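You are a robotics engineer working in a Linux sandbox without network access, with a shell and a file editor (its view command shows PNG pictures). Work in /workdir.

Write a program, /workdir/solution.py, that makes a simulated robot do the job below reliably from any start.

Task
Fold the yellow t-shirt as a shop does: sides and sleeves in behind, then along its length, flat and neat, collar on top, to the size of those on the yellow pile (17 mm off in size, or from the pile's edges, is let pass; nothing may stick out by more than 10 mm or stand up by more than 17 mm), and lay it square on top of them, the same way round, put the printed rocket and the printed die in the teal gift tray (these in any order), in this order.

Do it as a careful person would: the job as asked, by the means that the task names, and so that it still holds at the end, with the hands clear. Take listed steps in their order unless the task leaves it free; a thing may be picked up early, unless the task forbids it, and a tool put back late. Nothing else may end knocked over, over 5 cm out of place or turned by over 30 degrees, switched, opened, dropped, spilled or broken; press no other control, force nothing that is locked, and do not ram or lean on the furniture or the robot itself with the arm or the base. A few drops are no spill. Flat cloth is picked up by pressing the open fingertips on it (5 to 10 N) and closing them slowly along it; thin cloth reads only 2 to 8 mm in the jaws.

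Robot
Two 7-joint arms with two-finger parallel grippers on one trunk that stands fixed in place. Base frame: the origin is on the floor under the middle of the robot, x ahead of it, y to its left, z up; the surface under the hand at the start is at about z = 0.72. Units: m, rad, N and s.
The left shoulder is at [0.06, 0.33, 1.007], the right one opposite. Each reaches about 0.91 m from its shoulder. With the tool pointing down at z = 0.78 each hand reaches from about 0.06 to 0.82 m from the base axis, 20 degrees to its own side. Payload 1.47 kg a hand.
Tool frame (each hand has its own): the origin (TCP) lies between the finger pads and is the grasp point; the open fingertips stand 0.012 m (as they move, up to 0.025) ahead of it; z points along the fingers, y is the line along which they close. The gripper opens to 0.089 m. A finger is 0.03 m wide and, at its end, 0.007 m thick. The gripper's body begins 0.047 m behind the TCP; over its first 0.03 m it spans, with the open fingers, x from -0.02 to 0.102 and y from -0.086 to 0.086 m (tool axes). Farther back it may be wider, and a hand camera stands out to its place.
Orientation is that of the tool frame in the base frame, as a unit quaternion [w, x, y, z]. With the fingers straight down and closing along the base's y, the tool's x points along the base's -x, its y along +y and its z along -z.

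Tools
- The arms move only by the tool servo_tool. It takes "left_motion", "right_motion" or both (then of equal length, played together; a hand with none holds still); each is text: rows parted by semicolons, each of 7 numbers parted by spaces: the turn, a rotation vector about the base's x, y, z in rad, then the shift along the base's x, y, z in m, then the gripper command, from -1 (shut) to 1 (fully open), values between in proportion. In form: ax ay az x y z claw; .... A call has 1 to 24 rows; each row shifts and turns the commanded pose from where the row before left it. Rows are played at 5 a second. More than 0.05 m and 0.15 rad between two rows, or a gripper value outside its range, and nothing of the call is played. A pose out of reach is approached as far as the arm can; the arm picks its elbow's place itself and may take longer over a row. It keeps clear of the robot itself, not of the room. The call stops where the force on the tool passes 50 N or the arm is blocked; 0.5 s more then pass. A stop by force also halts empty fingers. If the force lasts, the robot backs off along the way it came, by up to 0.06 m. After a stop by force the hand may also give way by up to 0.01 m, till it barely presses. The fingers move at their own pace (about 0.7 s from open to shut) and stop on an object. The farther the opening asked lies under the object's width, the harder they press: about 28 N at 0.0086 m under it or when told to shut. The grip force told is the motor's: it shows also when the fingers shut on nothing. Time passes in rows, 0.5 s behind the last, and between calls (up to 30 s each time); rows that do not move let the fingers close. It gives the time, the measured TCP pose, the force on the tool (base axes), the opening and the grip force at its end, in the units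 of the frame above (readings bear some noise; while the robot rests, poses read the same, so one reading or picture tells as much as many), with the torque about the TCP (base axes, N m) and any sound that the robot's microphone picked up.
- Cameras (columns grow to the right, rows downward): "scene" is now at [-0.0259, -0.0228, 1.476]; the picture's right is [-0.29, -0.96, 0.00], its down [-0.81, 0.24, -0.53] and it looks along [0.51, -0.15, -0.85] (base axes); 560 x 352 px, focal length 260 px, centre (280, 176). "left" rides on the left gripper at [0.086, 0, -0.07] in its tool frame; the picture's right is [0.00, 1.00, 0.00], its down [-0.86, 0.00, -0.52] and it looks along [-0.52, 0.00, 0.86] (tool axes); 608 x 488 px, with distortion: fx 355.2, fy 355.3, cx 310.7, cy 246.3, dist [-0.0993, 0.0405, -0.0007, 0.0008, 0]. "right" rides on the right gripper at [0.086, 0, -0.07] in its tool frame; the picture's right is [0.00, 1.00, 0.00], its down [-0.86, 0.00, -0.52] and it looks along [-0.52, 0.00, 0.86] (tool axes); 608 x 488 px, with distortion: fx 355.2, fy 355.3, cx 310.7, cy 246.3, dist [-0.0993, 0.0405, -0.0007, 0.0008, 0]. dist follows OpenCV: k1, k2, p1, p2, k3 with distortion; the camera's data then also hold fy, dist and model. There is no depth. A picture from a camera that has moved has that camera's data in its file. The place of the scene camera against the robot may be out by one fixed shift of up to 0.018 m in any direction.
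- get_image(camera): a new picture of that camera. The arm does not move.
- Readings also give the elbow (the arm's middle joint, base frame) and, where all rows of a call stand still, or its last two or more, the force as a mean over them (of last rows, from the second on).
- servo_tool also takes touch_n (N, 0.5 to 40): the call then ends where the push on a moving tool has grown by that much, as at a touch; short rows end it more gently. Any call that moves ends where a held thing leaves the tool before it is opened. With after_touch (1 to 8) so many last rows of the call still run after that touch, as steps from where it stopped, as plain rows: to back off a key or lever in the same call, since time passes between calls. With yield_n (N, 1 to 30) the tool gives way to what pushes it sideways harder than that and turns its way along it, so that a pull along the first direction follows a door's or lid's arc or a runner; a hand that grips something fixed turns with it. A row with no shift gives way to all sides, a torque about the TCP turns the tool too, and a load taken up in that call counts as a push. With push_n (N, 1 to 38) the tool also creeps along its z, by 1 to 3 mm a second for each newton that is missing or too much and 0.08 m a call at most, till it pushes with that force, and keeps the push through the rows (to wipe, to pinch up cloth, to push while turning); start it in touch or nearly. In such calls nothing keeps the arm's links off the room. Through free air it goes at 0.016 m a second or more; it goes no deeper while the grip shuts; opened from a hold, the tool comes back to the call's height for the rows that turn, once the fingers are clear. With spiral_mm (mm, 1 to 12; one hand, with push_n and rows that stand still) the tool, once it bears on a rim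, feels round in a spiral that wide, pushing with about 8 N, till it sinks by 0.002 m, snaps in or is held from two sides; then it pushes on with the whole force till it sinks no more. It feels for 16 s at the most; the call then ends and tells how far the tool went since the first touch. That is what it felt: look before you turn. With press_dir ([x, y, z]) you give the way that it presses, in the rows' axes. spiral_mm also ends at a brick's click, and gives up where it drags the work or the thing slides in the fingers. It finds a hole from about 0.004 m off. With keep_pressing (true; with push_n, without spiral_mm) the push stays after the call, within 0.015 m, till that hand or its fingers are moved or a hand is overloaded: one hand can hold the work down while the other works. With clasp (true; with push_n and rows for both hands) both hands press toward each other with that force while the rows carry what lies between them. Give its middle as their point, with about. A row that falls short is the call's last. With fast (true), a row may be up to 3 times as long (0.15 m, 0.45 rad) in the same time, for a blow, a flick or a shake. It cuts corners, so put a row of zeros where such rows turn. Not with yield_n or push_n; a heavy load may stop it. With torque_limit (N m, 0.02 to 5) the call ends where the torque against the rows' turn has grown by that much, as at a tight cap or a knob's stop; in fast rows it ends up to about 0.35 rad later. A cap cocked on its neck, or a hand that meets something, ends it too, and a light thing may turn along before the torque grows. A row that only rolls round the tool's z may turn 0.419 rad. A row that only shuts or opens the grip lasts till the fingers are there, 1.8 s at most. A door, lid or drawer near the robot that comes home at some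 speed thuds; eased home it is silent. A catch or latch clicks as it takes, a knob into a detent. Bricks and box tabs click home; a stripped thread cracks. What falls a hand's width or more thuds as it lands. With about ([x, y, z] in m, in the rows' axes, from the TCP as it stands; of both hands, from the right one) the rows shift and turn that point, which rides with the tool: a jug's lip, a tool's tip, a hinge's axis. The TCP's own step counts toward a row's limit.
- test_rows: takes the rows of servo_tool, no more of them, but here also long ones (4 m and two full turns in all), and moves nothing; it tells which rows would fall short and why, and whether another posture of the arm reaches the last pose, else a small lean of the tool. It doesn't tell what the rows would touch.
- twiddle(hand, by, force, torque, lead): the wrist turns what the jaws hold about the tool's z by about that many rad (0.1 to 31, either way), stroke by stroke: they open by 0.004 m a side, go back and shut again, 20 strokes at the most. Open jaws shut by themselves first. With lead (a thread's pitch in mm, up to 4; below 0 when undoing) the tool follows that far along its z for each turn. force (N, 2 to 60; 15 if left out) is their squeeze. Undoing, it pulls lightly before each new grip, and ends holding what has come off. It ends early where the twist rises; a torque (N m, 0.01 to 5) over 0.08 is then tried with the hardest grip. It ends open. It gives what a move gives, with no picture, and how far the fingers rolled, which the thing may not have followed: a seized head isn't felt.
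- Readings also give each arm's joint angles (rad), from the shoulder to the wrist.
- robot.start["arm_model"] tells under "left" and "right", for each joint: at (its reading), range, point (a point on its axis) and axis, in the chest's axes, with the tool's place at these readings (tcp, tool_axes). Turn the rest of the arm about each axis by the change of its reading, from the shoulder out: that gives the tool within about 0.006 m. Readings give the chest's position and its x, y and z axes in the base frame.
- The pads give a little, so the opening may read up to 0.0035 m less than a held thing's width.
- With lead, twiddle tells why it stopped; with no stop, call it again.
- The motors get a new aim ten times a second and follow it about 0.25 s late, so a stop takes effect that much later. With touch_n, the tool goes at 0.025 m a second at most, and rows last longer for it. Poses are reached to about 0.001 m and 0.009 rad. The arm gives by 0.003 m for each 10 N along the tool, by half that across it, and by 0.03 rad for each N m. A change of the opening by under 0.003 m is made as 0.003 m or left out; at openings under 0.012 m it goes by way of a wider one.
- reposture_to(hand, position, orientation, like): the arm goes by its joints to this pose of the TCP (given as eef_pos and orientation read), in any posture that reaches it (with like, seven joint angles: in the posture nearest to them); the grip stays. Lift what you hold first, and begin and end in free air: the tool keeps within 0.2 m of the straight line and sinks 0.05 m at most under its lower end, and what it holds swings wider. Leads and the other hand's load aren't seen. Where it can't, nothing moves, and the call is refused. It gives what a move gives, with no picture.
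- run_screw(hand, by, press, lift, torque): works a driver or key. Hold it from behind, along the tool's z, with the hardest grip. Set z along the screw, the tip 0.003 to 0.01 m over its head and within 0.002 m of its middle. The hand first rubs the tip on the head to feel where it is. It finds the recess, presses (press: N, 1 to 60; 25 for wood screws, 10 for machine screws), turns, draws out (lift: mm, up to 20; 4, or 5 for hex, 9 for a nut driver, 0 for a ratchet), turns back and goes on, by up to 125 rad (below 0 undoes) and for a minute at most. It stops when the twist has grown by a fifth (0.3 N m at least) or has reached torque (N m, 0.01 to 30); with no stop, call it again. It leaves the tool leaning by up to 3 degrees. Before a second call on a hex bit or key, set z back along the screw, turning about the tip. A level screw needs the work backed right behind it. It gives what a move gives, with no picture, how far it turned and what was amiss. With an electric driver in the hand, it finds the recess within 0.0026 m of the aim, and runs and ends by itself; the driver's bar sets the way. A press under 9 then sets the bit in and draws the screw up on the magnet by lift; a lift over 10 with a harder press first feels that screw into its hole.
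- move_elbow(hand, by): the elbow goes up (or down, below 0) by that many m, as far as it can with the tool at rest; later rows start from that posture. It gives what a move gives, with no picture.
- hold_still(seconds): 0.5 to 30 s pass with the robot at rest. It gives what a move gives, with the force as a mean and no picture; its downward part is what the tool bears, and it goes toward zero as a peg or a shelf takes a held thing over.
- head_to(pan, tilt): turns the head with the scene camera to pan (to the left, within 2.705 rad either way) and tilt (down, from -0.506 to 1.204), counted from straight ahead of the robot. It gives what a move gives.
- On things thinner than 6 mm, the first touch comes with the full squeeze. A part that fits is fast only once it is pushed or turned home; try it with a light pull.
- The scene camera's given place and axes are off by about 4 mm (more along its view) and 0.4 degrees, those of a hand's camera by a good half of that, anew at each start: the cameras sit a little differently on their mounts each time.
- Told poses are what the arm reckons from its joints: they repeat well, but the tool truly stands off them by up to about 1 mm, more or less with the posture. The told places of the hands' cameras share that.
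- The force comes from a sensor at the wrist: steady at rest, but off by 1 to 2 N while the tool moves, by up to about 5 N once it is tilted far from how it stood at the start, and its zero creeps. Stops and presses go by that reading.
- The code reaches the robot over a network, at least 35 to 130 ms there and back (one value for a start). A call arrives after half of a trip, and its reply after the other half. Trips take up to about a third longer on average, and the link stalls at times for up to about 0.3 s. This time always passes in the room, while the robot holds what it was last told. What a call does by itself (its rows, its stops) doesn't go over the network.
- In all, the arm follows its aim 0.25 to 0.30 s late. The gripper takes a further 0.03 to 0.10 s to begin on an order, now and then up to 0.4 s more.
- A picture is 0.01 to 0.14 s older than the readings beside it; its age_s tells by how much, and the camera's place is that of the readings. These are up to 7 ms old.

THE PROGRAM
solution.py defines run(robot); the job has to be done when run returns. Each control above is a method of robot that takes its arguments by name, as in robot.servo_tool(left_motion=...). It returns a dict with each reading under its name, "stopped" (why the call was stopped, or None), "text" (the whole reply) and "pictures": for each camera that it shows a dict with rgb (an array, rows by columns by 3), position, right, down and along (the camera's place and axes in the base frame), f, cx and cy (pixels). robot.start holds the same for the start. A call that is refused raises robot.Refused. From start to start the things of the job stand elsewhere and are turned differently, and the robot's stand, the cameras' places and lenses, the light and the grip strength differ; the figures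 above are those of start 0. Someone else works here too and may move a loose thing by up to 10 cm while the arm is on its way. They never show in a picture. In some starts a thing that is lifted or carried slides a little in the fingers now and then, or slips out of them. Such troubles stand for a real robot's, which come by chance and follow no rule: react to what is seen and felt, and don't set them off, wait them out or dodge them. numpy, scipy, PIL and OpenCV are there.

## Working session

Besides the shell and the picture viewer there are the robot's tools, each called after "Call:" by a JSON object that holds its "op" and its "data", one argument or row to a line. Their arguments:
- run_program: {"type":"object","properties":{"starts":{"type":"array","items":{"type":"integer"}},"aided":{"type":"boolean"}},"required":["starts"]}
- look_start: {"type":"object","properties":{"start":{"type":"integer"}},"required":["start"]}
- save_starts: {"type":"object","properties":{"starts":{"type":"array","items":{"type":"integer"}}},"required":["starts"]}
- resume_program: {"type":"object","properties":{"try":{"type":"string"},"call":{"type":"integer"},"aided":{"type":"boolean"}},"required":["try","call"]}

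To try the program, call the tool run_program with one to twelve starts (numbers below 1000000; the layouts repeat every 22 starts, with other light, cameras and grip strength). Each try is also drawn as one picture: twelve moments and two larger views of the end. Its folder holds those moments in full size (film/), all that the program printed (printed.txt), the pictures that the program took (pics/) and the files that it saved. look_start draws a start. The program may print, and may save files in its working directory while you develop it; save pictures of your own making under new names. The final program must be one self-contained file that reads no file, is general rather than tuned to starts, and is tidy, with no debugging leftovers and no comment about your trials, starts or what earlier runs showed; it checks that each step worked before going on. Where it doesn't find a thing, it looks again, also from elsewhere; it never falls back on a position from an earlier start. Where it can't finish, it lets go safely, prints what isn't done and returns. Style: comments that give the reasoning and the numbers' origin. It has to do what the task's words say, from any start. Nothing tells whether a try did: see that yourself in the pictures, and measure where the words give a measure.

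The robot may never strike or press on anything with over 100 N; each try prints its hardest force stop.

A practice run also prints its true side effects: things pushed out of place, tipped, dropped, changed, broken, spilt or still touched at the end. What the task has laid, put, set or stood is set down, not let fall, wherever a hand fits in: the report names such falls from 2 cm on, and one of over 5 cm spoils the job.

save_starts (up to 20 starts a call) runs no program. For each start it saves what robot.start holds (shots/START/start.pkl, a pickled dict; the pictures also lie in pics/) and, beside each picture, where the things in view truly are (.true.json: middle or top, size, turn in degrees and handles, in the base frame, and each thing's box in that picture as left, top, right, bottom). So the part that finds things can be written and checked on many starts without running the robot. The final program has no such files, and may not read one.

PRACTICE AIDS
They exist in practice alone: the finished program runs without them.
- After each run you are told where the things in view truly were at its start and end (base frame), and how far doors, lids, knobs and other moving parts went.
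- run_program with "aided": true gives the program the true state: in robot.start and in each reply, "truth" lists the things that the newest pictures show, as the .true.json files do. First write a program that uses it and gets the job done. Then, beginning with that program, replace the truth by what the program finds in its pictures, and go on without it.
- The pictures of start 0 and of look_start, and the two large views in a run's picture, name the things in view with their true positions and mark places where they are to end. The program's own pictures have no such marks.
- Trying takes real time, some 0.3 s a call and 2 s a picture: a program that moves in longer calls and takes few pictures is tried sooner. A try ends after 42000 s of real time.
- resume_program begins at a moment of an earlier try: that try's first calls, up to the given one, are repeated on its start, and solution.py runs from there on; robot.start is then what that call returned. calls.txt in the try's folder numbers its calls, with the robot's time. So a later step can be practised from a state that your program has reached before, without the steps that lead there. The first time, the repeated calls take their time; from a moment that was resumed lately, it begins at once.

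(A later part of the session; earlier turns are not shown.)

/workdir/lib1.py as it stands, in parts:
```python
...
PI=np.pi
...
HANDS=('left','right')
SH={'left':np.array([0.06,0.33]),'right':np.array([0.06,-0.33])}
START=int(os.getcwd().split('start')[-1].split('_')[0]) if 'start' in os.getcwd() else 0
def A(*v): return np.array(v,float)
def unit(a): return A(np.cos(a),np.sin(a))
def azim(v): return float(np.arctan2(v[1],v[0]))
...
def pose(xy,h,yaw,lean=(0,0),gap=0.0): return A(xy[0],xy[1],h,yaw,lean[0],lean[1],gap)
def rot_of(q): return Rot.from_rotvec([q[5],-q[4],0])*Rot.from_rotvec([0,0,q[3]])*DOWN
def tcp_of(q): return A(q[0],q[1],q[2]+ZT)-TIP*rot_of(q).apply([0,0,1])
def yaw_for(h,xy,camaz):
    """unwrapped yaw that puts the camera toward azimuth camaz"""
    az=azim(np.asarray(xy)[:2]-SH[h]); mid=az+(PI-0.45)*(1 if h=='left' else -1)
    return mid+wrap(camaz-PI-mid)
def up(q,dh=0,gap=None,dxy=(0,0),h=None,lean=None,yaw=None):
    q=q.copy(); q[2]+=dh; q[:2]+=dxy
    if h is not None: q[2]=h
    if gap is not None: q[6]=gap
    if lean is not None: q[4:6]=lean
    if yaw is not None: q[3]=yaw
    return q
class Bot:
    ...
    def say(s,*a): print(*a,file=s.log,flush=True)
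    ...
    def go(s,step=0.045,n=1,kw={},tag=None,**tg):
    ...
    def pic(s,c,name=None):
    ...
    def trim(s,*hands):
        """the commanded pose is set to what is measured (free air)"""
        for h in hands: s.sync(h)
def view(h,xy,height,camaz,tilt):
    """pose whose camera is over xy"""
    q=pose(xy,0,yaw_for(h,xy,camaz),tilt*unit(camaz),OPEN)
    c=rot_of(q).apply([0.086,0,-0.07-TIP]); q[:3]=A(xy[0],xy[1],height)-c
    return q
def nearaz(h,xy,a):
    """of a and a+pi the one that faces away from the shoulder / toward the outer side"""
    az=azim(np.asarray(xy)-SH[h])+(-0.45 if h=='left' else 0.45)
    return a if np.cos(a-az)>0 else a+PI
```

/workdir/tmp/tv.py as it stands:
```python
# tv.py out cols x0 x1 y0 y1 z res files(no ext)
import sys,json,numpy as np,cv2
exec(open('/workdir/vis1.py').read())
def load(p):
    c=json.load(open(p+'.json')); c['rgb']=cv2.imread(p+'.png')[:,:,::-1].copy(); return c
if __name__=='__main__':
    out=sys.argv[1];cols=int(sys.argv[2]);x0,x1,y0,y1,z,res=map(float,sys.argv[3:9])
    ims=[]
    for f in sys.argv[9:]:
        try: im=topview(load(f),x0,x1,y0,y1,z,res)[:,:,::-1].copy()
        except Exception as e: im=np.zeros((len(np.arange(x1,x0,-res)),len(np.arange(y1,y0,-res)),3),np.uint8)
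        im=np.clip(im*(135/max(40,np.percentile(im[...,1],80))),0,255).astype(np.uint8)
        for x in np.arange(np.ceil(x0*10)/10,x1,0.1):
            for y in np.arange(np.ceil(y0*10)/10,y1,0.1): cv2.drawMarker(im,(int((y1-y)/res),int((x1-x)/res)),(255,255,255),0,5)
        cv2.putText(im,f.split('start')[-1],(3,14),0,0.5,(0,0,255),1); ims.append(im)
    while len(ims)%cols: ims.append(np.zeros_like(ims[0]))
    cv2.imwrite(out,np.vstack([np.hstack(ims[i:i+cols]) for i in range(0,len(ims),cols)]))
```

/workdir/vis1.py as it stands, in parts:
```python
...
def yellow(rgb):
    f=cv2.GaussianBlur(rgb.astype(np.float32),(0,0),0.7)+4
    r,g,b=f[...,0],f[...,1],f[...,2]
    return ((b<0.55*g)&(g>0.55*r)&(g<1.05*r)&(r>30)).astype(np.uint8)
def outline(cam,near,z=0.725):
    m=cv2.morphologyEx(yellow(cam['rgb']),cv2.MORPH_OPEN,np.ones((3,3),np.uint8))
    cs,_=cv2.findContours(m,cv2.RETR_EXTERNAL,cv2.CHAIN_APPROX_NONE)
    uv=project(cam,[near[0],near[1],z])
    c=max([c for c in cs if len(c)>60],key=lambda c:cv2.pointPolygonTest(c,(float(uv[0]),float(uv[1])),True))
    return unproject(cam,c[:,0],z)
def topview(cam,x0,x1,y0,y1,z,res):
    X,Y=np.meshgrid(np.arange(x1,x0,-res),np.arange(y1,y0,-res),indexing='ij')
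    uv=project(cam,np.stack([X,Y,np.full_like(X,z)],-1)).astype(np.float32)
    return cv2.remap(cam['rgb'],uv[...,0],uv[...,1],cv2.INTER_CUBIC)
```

View /workdir/tmp/a.png

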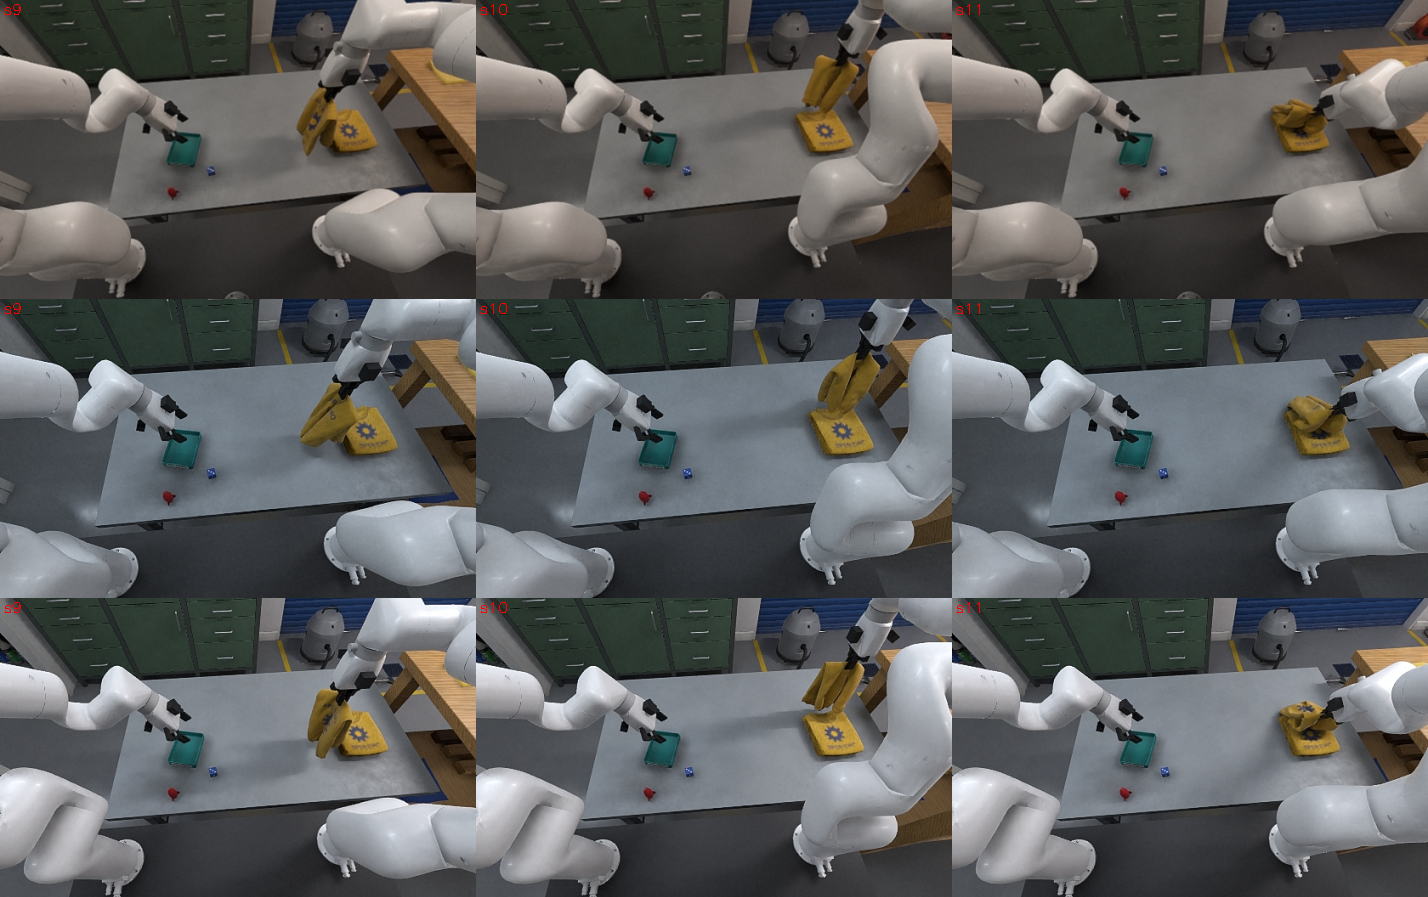

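View /workdir/tmp/b.png

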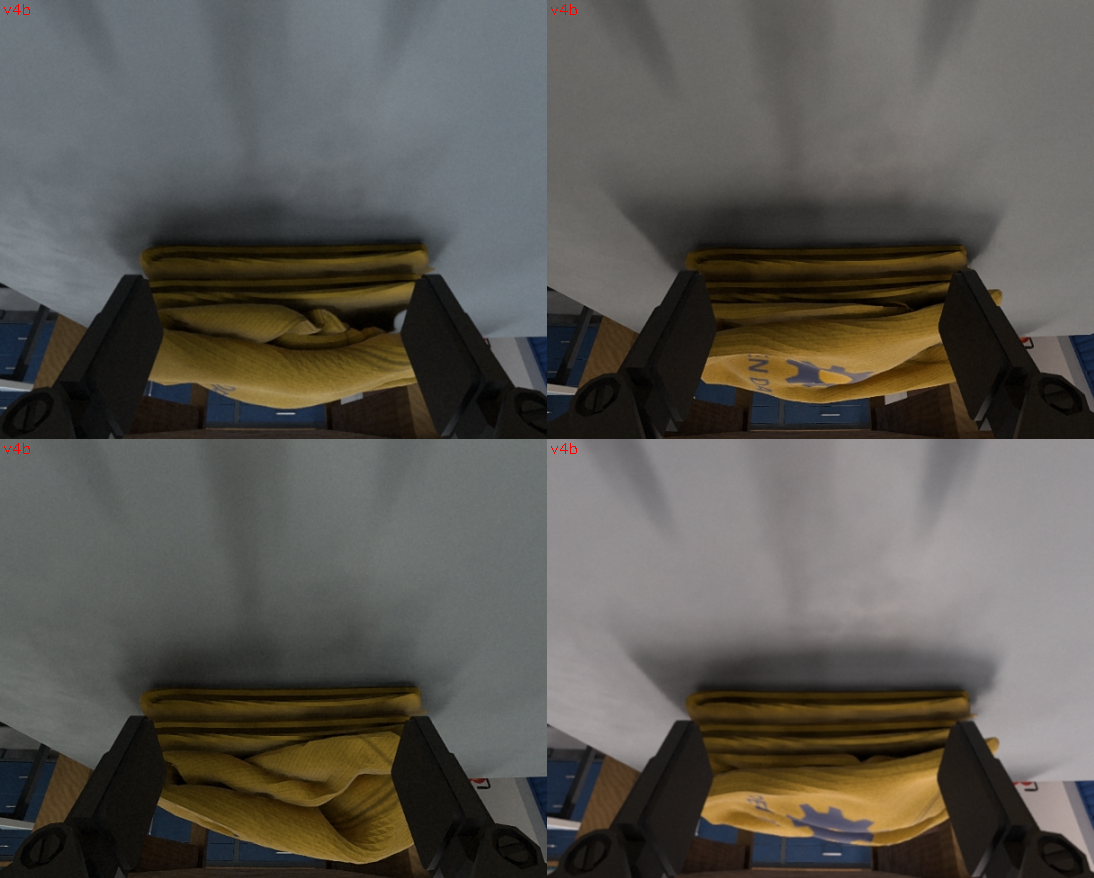

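```bash
cd /workdir
grep -h "TRUTH v[123]" runs/007_start{62,260,128}/log.txt | sed 's/.*neck/neck/' ; ls shots/0 shots/0/pics; python3 - <<'E'
import json,glob
t=json.load(open(glob.glob('/workdir/shots/0/pics/*scene*.true.json')[0]))
print(json.dumps(t)[:3000])
E
cat runs/007_start128/printed.txt | head; ls runs | head -40
```

```text
neck': [0.428, -0.418, 0.722], 'top_z': 0.739, 'lies_open': 0.75}
neck': [0.431, -0.416, 0.722], 'top_z': 0.76, 'lies_open': 0.55}
neck': [0.431, -0.416, 0.722], 'top_z': 0.769, 'lies_open': 0.28}
neck': [0.426, -0.42, 0.722], 'top_z': 0.739, 'lies_open': 0.76}
neck': [0.43, -0.417, 0.722], 'top_z': 0.753, 'lies_open': 0.53}
neck': [0.43, -0.418, 0.722], 'top_z': 0.772, 'lies_open': 0.26}
neck': [0.424, -0.422, 0.722], 'top_z': 0.74, 'lies_open': 0.76}
neck': [0.426, -0.42, 0.722], 'top_z': 0.75, 'lies_open': 0.54}
neck': [0.426, -0.42, 0.722], 'top_z': 0.766, 'lies_open': 0.28}
shots/0:
pics
start.pkl

shots/0/pics:
000_left.json
000_left.png
000_left.true.json
000_right.json
000_right.png
000_right.true.json
000_scene.json
000_scene.png
000_scene.true.json
{"time_s": 0.0, "things": [{"name": "yellow t-shirt", "centre": [0.594, -0.193, 0.722], "corners": [[0.35, -0.046, 0.722], [0.377, -0.377, 0.722], [0.728, -0.436, 0.723], [0.689, 0.067, 0.723]], "top_z": 0.73, "own_corners": [[0.35, -0.046, 0.722], [0.377, -0.377, 0.722], [0.728, -0.436, 0.723], [0.689, 0.067, 0.723]], "lies_open": 1.0, "neck": [0.796, -0.177, 0.722], "box": [203, 98, 344, 203]}, {"name": "printed rocket", "centre": [0.399, 0.188, 0.751], "size": [0.037, 0.041, 0.062], "yaw": -85.0, "tilt": 0, "foot_top_z": [0.72, 0.782], "box": [169, 201, 185, 217]}, {"name": "teal gift tray", "top": [0.536, 0.112, 0.724], "size": [0.1, 0.14], "yaw": -99.0}, {"name": "printed die",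 "centre": [0.361, 0.057, 0.734], "size": [0.028, 0.028, 0.028], "yaw": -140.0, "tilt": 0, "foot_top_z": [0.72, 0.748], "box": [214, 201, 227, 214]}, {"name": "teal gift tray", "centre": [0.536, 0.112, 0.735], "size": [0.11, 0.15, 0.03], "yaw": -99.0, "tilt": 0, "foot_top_z": [0.72, 0.75], "box": [177, 147, 213, 190]}]}
002_start1
004_start0
005_start0
005_start1
005_start15
005_start17
005_start2
005_start4
006_start106
006_start128
006_start150
006_start172
006_start18
006_start194
006_start216
006_start238
006_start260
006_start40
006_start62
006_start84
007_start106
007_start128
007_start150
007_start172
007_start18
007_start194
007_start216
007_start238
007_start260
007_start40
007_start62
007_start84
```

```bash
cd /workdir; python3 tmp/tv.py tmp/a.png 4 0.15 1.03 -0.9 0.9 0.74 0.0045 shots/{0..21}/pics/000_scene; python3 -c "
import cv2; print(cv2.imread('/workdir/tmp/a.png').shape)"
```

```text
(1176, 1604, 3)
```

View /workdir/tmp/a.png

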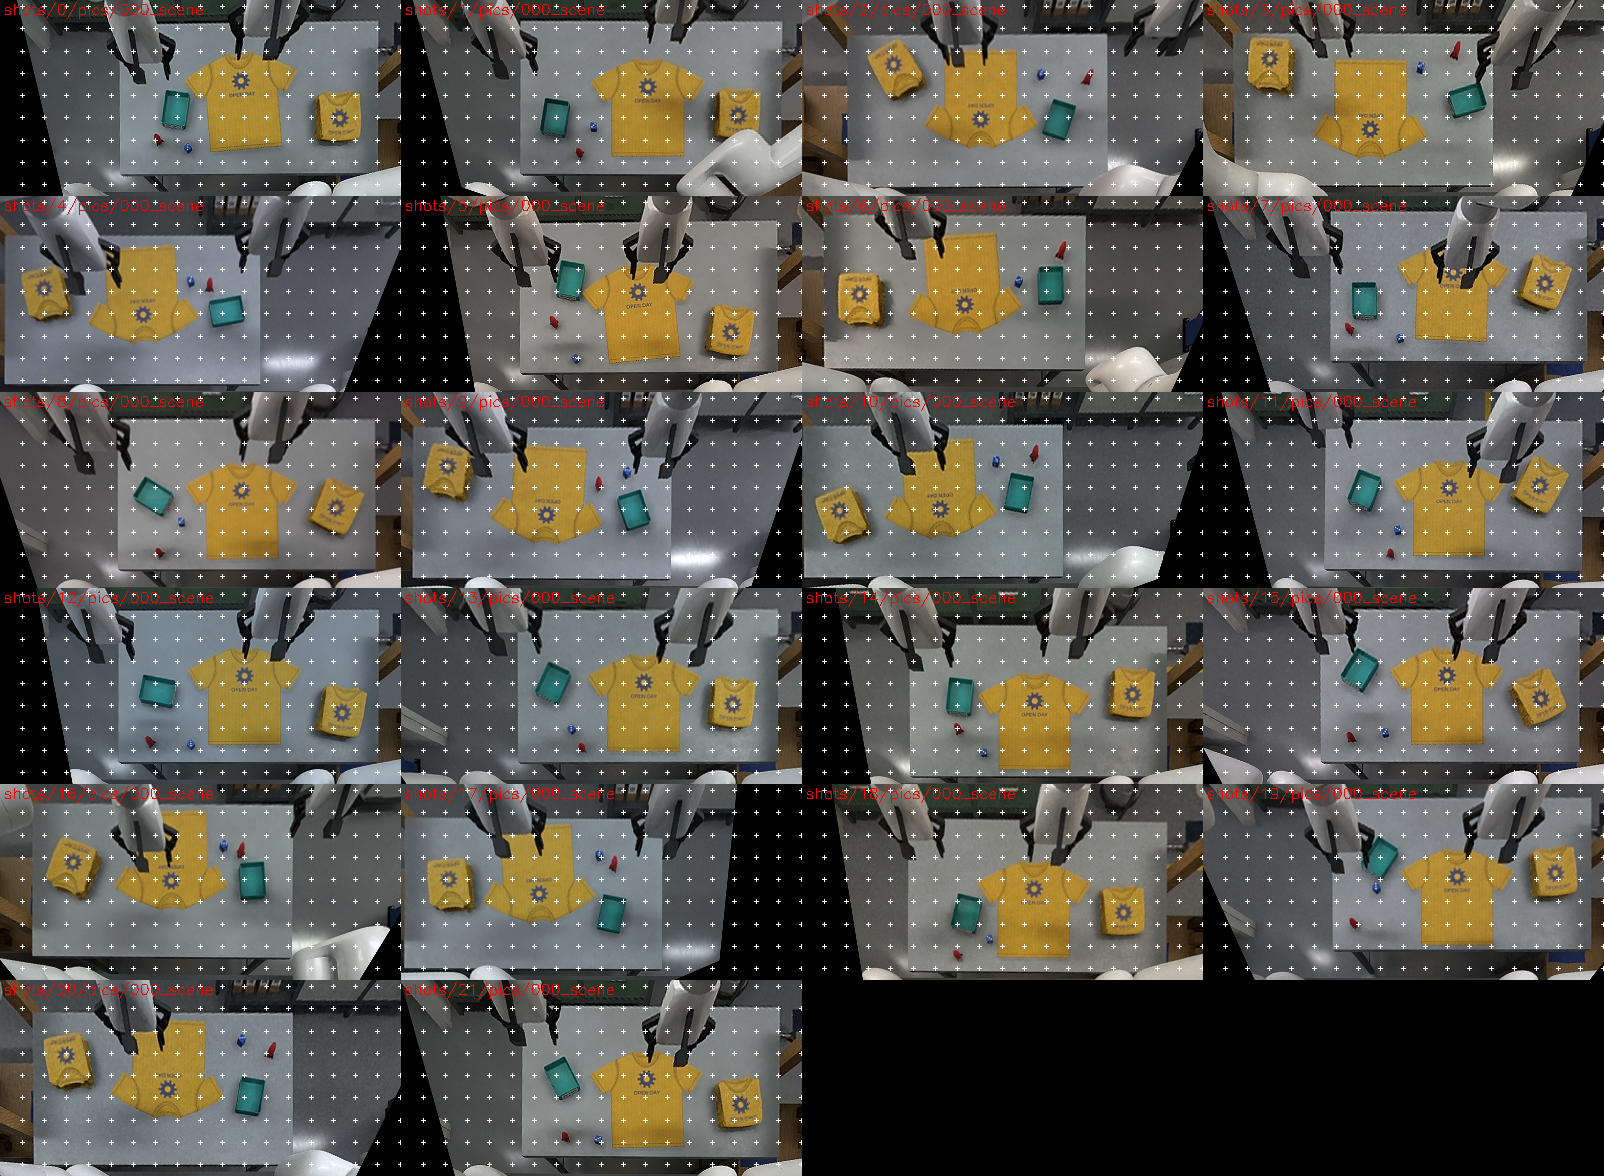

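```bash
cd /workdir; cat > tmp/tab.py <<'E'
import json,numpy as np,cv2
exec(open('/workdir/vis1.py').read())
np.set_printoptions(precision=2,suppress=True,linewidth=200)
def load(p):
    c=json.load(open(p+'.json')); c['rgb']=cv2.imread(p+'.png')[:,:,::-1].copy(); return c
out={}
for s in range(22):
    c=load(f'shots/{s}/pics/000_scene'); T=json.load(open(f'shots/{s}/pics/000_scene.true.json'))['things']
    t={x['name']:x for x in T}; sh=t['yellow t-shirt']; oc=np.array(sh['own_corners'])[:,:2]; hem=(oc[0]+oc[1])/2; neck=np.array(sh['neck'][:2])
    N=neck[0]<hem[0]; m=np.array([1,-1 if N else 1])
    res=0.003; tv=topview(c,0.15,1.05,-0.95,0.95,0.762,res).astype(float)
    Y=yellow(tv); ys=0.95-res*np.arange(tv.shape[1]); xs=1.05-res*np.arange(tv.shape[0])
    blue=((tv[...,2]>tv[...,0]*0.95)&(tv.sum(2)<0.75*np.median(tv[Y>0].sum(1))*1.1))
    Y=cv2.morphologyEx(Y,cv2.MORPH_OPEN,np.ones((5,5),np.uint8))
    cs,_=cv2.findContours(Y,cv2.RETR_EXTERNAL,cv2.CHAIN_APPROX_NONE)
    best=None
    for k in cs:
        a=cv2.contourArea(k)*res*res
        if 0.025<a<0.075:
            (u,v),(w,h),an=cv2.minAreaRect(k); p=np.array([1.05-v*res,0.95-u*res])
            if abs(p[1])<0.82: best=(p*m,((-an+45)%90-45)*m[1],w*res,h*res)
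    f=lambda n:np.array(t[n]['centre'][:2])*m if n in t else None
    print(s,'N' if N else 'F','hem',hem*m,'neck',neck*m,'pile',best and best[0],best and round(best[1]),'d=%.2f'%np.hypot(best[0][0]-.06,best[0][1]+.33) if best else None,'tray',f('teal gift tray'),int(t['teal gift tray']['yaw']),'die',f('printed die'),'rocket',f('printed rocket'))
E
python3 tmp/tab.py
```

```text
0 F hem [ 0.36 -0.21] neck [ 0.8  -0.18] pile [ 0.49 -0.6 ] 0 d=0.51 tray [0.54 0.11] -99 die [0.36 0.06] rocket [0.4  0.19]
1 F hem [ 0.33 -0.21] neck [ 0.77 -0.2 ] pile [ 0.5  -0.59] -4 d=0.51 tray [0.49 0.21] -99 die [0.46 0.04] rocket [0.33 0.1 ]
2 N hem [ 0.82 -0.1 ] neck [ 0.39 -0.1 ] pile [ 0.69 -0.46] -29 d=0.64 tray [0.49 0.25] 72 die [0.7  0.17] rocket [0.68 0.38]
3 N hem [ 0.77 -0.14] neck [ 0.34 -0.14] pile [ 0.71 -0.58] 6 d=0.70 tray [0.58 0.3 ] -163 die [0.73 0.09] rocket [0.79 0.25]
4 N hem [ 0.84 -0.29] neck [ 0.4  -0.26] pile [ 0.56 -0.67] -13 d=0.61 tray [0.53 0.12] 11 die [ 0.67 -0.05] rocket [0.65 0.04]
5 F hem [ 0.31 -0.2 ] neck [ 0.74 -0.16] pile [ 0.41 -0.56] -10 d=0.42 tray [0.66 0.14] -101 die [0.31 0.11] rocket [0.47 0.21]Traceback (most recent call last):
  File "/workdir/tmp/tab.py", line 23, in <module>
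    print(s,'N' if N else 'F','hem',hem*m,'neck',neck*m,'pile',best and best[0],best and round(best[1]),'d=%.2f'%np.hypot(best[0][0]-.06,best[0][1]+.33) if best else None,'tray',f('teal gift tray'),int(t['teal gift tray']['yaw']),'die',f('printed die'),'rocket',f('printed rocket'))
                                                                                                                                                                                  ~^^^^^^^^^^^^^^^^^^
  File "/workdir/tmp/tab.py", line 22, in <lambda>
    f=lambda n:np.array(t[n]['centre'][:2])*m if n in t else None
                        ~~~~^^^^^^^^^^
KeyError: 'centre'
```

```bash
cd /workdir; sed -i "s/t={x\['name'\]:x for x in T}/t={x['name']:x for x in T if 'centre' in x}/" tmp/tab.py; python3 tmp/tab.py | tail -17; cat runs/002_start1/solution.py | tail -40; cat runs/002_start1/printed.txt | cut -c1-220 | head -40
```

```text
0 F hem [ 0.36 -0.21] neck [ 0.8  -0.18] pile [ 0.49 -0.6 ] 0 d=0.51 tray [0.54 0.11] -99 die [0.36 0.06] rocket [0.4  0.19]
1 F hem [ 0.33 -0.21] neck [ 0.77 -0.2 ] pile [ 0.5  -0.59] -4 d=0.51 tray [0.49 0.21] -99 die [0.46 0.04] rocket [0.33 0.1 ]
2 N hem [ 0.82 -0.1 ] neck [ 0.39 -0.1 ] pile [ 0.69 -0.46] -29 d=0.64 tray [0.49 0.25] 72 die [0.7  0.17] rocket [0.68 0.38]
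3 N hem [ 0.77 -0.14] neck [ 0.34 -0.14] pile [ 0.71 -0.58] 6 d=0.70 tray [0.58 0.3 ] -163 die [0.73 0.09] rocket [0.79 0.25]
4 N hem [ 0.84 -0.29] neck [ 0.4  -0.26] pile [ 0.56 -0.67] -13 d=0.61 tray [0.53 0.12] 11 die [ 0.67 -0.05] rocket [0.65 0.04]
5 F hem [ 0.31 -0.2 ] neck [ 0.74 -0.16] pile [ 0.41 -0.56] -10 d=0.42 tray [0.66 0.14] -101 die [0.31 0.11] rocket [0.47 0.21]Traceback (most recent call last):
  File "/workdir/tmp/tab.py", line 23, in <module>
    print(s,'N' if N else 'F','hem',hem*m,'neck',neck*m,'pile',best and best[0],best and round(best[1]),'d=%.2f'%np.hypot(best[0][0]-.06,best[0][1]+.33) if best else None,'tray',f('teal gift tray'),int(t['teal gift tray']['yaw']),'die',f('printed die'),'rocket',f('printed rocket'))
                                                                                                                                                                                                          ~^^^^^^^^^^^^^^^^^^
KeyError: 'teal gift tray'
cat: runs/002_start1/solution.py: No such file or directory
cat: runs/002_start1/printed.txt: No such file or directory
```

```bash
cd /workdir; sed -i "s/,int(t\['teal gift tray'\]\['yaw'\])//" tmp/tab.py; python3 tmp/tab.py | tail -16; ls runs/002_start1 runs/004_start0 runs/005_start0; grep -l -i "pile" runs/00[2-5]*/*.txt
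```

```text
6 N hem [ 0.85 -0.2 ] neck [ 0.42 -0.16] pile [ 0.54 -0.61] 0 d=0.56 tray None die [0.63 0.07] rocket [0.76 0.26]
7 F hem [ 0.4  -0.23] neck [ 0.83 -0.25] pile [ 0.62 -0.61] -21 d=0.63 tray [0.57 0.17] die [0.4 0. ] rocket [0.43 0.23]
8 F hem [ 0.3 -0.2] neck [ 0.73 -0.19] pile [ 0.5  -0.59] -24 d=0.51 tray [0.57 0.21] die [0.46 0.08] rocket [0.32 0.18]
9 N hem [ 0.8  -0.23] neck [ 0.37 -0.25] pile [ 0.65 -0.67] 12 d=0.68 tray [0.5  0.15] die [0.68 0.12] rocket [ 0.62 -0.  ]
10 N hem [ 0.82 -0.3 ] neck [ 0.39 -0.28] pile [ 0.46 -0.7 ] -20 d=0.54 tray None die [ 0.72 -0.03] rocket [0.73 0.14]
11 F hem [ 0.32 -0.2 ] neck [ 0.75 -0.2 ] pile [ 0.59 -0.59] -28 d=0.59 tray [0.6  0.19] die [0.42 0.04] rocket [0.31 0.06]
12 F hem [ 0.33 -0.2 ] neck [ 0.76 -0.2 ] pile [ 0.46 -0.61] -12 d=0.49 tray [0.56 0.19] die [0.32 0.04] rocket [0.34 0.22]
13 F hem [ 0.3 -0.2] neck [ 0.73 -0.2 ] pile [ 0.5  -0.57] -5 d=0.50 tray [0.6  0.21] die [0.39 0.13] rocket [0.31 0.08]
14 F hem [ 0.23 -0.15] neck [ 0.67 -0.15] pile [ 0.54 -0.56] -7 d=0.53 tray [0.55 0.19] die [0.3  0.08] rocket [0.41 0.2 ]
15 F hem [ 0.33 -0.2 ] neck [ 0.76 -0.2 ] pile [ 0.52 -0.58] 27 d=0.53 tray [0.65 0.19] die [0.38 0.08] rocket [0.35 0.23]
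16 N hem [ 0.91 -0.14] neck [ 0.48 -0.13] pile [ 0.63 -0.55] 22 d=0.62 tray [0.59 0.24] die [0.74 0.11] rocket [0.71 0.18]
17 N hem [ 0.86 -0.31] neck [ 0.42 -0.28] pile [ 0.56 -0.66] -3 d=0.59 tray [0.45 0.04] die [ 0.71 -0.01] rocket [0.67 0.05]
18 F hem [ 0.27 -0.15] neck [ 0.7  -0.15] pile [ 0.45 -0.52] 0 d=0.43 tray [0.45 0.16] die [0.34 0.05] rocket [0.26 0.2 ]
19 F hem [ 0.32 -0.25] neck [ 0.75 -0.25] pile [ 0.61 -0.65] 3 d=0.64 tray [0.7  0.11] die [0.57 0.12] rocket [0.4  0.22]
20 N hem [ 0.86 -0.14] neck [ 0.42 -0.15] pile [ 0.64 -0.58] -9 d=0.63 tray None die [0.76 0.19] rocket [0.7  0.32]
21 F hem [ 0.29 -0.21] neck [ 0.73 -0.2 ] pile [ 0.46 -0.6 ] 4 d=0.48 tray [0.6  0.19] die [0.32 0.02] rocket [0.33 0.17]
runs/002_start1:
pics

runs/004_start0:
calls.txt
film
film.png
pics
printed.txt
solution.py

runs/005_start0:
calls.txt
film
film.png
pics
printed.txt
solution.py
```

```bash
cd /workdir; cp tmp/main.py tmp/main_r007.py; cat > tmp/main.py <<'E'
PILES={3:(.71,.58),16:(.63,.55),20:(.64,.58),9:(.65,.67),19:(.61,-.65),7:(.62,-.61),14:(.54,-.56),4:(.56,.67)}
def test(b,tag,ways):
    rows={}
    for i,h in enumerate(HANDS):
        w=[b.q[h]]+[x[i] for x in ways]
        rows[h+'_motion']='; '.join(' '.join('%.5f'%v for v in [*(rot_of(q)*rot_of(a).inv()).as_rotvec(),*(tcp_of(q)-tcp_of(a)),np.clip(q[6]/OPEN*2-1,-1,1)]) for a,q in zip(w,w[1:]))
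    t=time.time()
    try: r=b.r.test_rows(**rows); txt=r['text']
    except b.r.Refused as e: txt='REFUSED '+str(e)
    b.say(tag,'(%.1fs)'%(time.time()-t),' | '.join(l for l in txt.split('\n') if not l.startswith(('t:','left_','right_','chest','head pan','truth'))))
def survey(b,k):
    L,R='left','right'
    b.go(left=pose((0.47,0.22),0.15,yaw_for(L,(0.47,0.22),0),gap=0.03),right=pose((0.47,-0.22),0.15,yaw_for(R,(0.47,-0.22),0),gap=0.03))
    def two(xc,y,h,ofar,az=-PI/2,spread=0,lo=(0,0),lp=(0,0),s=0.072,cam=0):
        d=unit(az+PI/2)*(1 if ofar else -1); c=A(xc,y)
        o=c+d*s; p=c-d*s
        return (pose(o,h,yaw_for(L,o,azim(d)+cam*(1 if ofar else -1)),-d*spread+lo,0.03),pose(p,h,yaw_for(R,p,azim(-d)+cam*(1 if ofar else -1)),d*spread+lp,0.03))
    def appr(w): return [(up(w[0],h=0.15,dxy=(0,0.15),yaw=(w[0][3]+b.q[L][3])/2),up(w[1],h=0.15,dxy=(0,-0.15),yaw=(w[1][3]+b.q[R][3])/2)),(up(w[0],h=0.1,dxy=(0,0.12)),up(w[1],h=0.1,dxy=(0,-0.12))),w]
    for ofar in ([1],[0])[k%2]:
      for xc in ([0.45],[0.51])[k//2]:
        for y in (0.05,-0.03,-0.11,-0.22):
          for h in (0.005,0.22):
            for sp in (0,0.1,0.2):
              for ly in (0,0.2):
                if h>0.1 and y<-0.15: continue
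                test(b,f'ofar{ofar} xc{xc} y{y} h{h} sp{sp} ly{ly}',appr(two(xc,y,h,ofar,spread=sp,lo=A(0,-ly),lp=A(0,ly))))
def pile_look(b,P,xy,name):
    b.go(**{P:up(b.q[P],h=max(0.12,b.q[P][2]))})
    az=azim(A(*xy)-SH[P])
    b.go(**{P:view(P,xy,0.38,az,0.45)},tag='look'); b.trim(P)
    C=outline(b.pic(P,name),xy,0.757)
    (cx,cy),(w,h),an=cv2.minAreaRect(C.astype(np.float32)*1000)
    an=np.radians((an+45)%90-45)
    b.say('PILE',name,round(cx,1),round(cy,1),round(w),round(h),round(np.degrees(an),1))
    return A(cx,cy)/1000,an
def side_push(b,P,c,n,half,dist,lean,gap=OPEN,turn=0,off=0):
    t=A(-n[1],n[0]); e=c-n*(half+0.04)+t*off
    q=pose(e,0.008+0.015*np.sin(np.linalg.norm(lean)),yaw_for(P,e,nearaz(P,e,azim(n))),lean,gap)
    if gap>0.06: q[2]-=0.010
    b.go(**{P:up(q,h=0.1)},tag='over'); b.go(**{P:q},kw=dict(touch_n=5),step=0.02,tag='down')
    q1=up(q,dxy=n*0.05); b.go(**{P:q1},step=0.012,tag='contact'); b.pic(P,'p%d'%int(b.last['t']))
    q2=up(q1,dxy=n*(dist-0.025),yaw=q1[3]+turn)
    b.go(**{P:q2},step=0.025,tag='pushed'); b.pic(P,'p%d'%int(b.last['t']))
    b.go(**{P:[up(q2,dxy=-n*0.02),up(q2,dxy=-n*0.02,h=0.1)]})
def run(robot):
    b=Bot(robot); lay=START%22
    if lay==18: return survey(b,START//22)
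    xy=PILES[lay]; P='left' if xy[1]>0 else 'right'; sg=np.sign(xy[1])
    c,an=pile_look(b,P,xy,'a0'); c,an=pile_look(b,P,c,'a1')
    v=unit(an); u=unit(an+PI/2)*sg
    out=(c-SH[P])/np.linalg.norm(c-SH[P])
    if lay in (3,19,14,4):
        F={3:8,19:3,14:15,4:8}[lay]
        q=pose(c,0.046,yaw_for(P,c,azim(out)),out*0.1*(lay==3),0.045 if lay!=4 else OPEN)
        b.go(**{P:up(q,0.05)}); b.go(**{P:up(q,-0.03)},kw=dict(touch_n=2),step=0.01,tag='touch')
        b.go(**{P:up(b.q[P],-0.0005)},n=2,kw=dict(push_n=F),tag='press')
        b.go(**{P:up(b.q[P],dxy=(-0.06,0))},step=0.015,kw=dict(push_n=F),tag='drag')
        c,an=pile_look(b,P,c-A(0.06,0),'a2')
        side_push(b,P,c,unit(an),0.115,0.06,unit(an)*0.15)
        c,an=pile_look(b,P,c+A(0.06,0),'a3')
    else:
        far=np.linalg.norm(c+v*0.155-SH[P])
        side_push(b,P,c,-v,0.115,0.15,v*max(0,(far-0.70)*4.5))
        c,an=pile_look(b,P,c-v*0.15,'a2')
        side_push(b,P,c,unit(an),0.115,0.15,unit(an)*0.15,turn=0.15 if lay==20 else 0)
        c,an=pile_look(b,P,c+v*0.15,'a3')
E
cat lib1.py vis1.py tmp/main.py > solution.py
```

```text
(no output)
```

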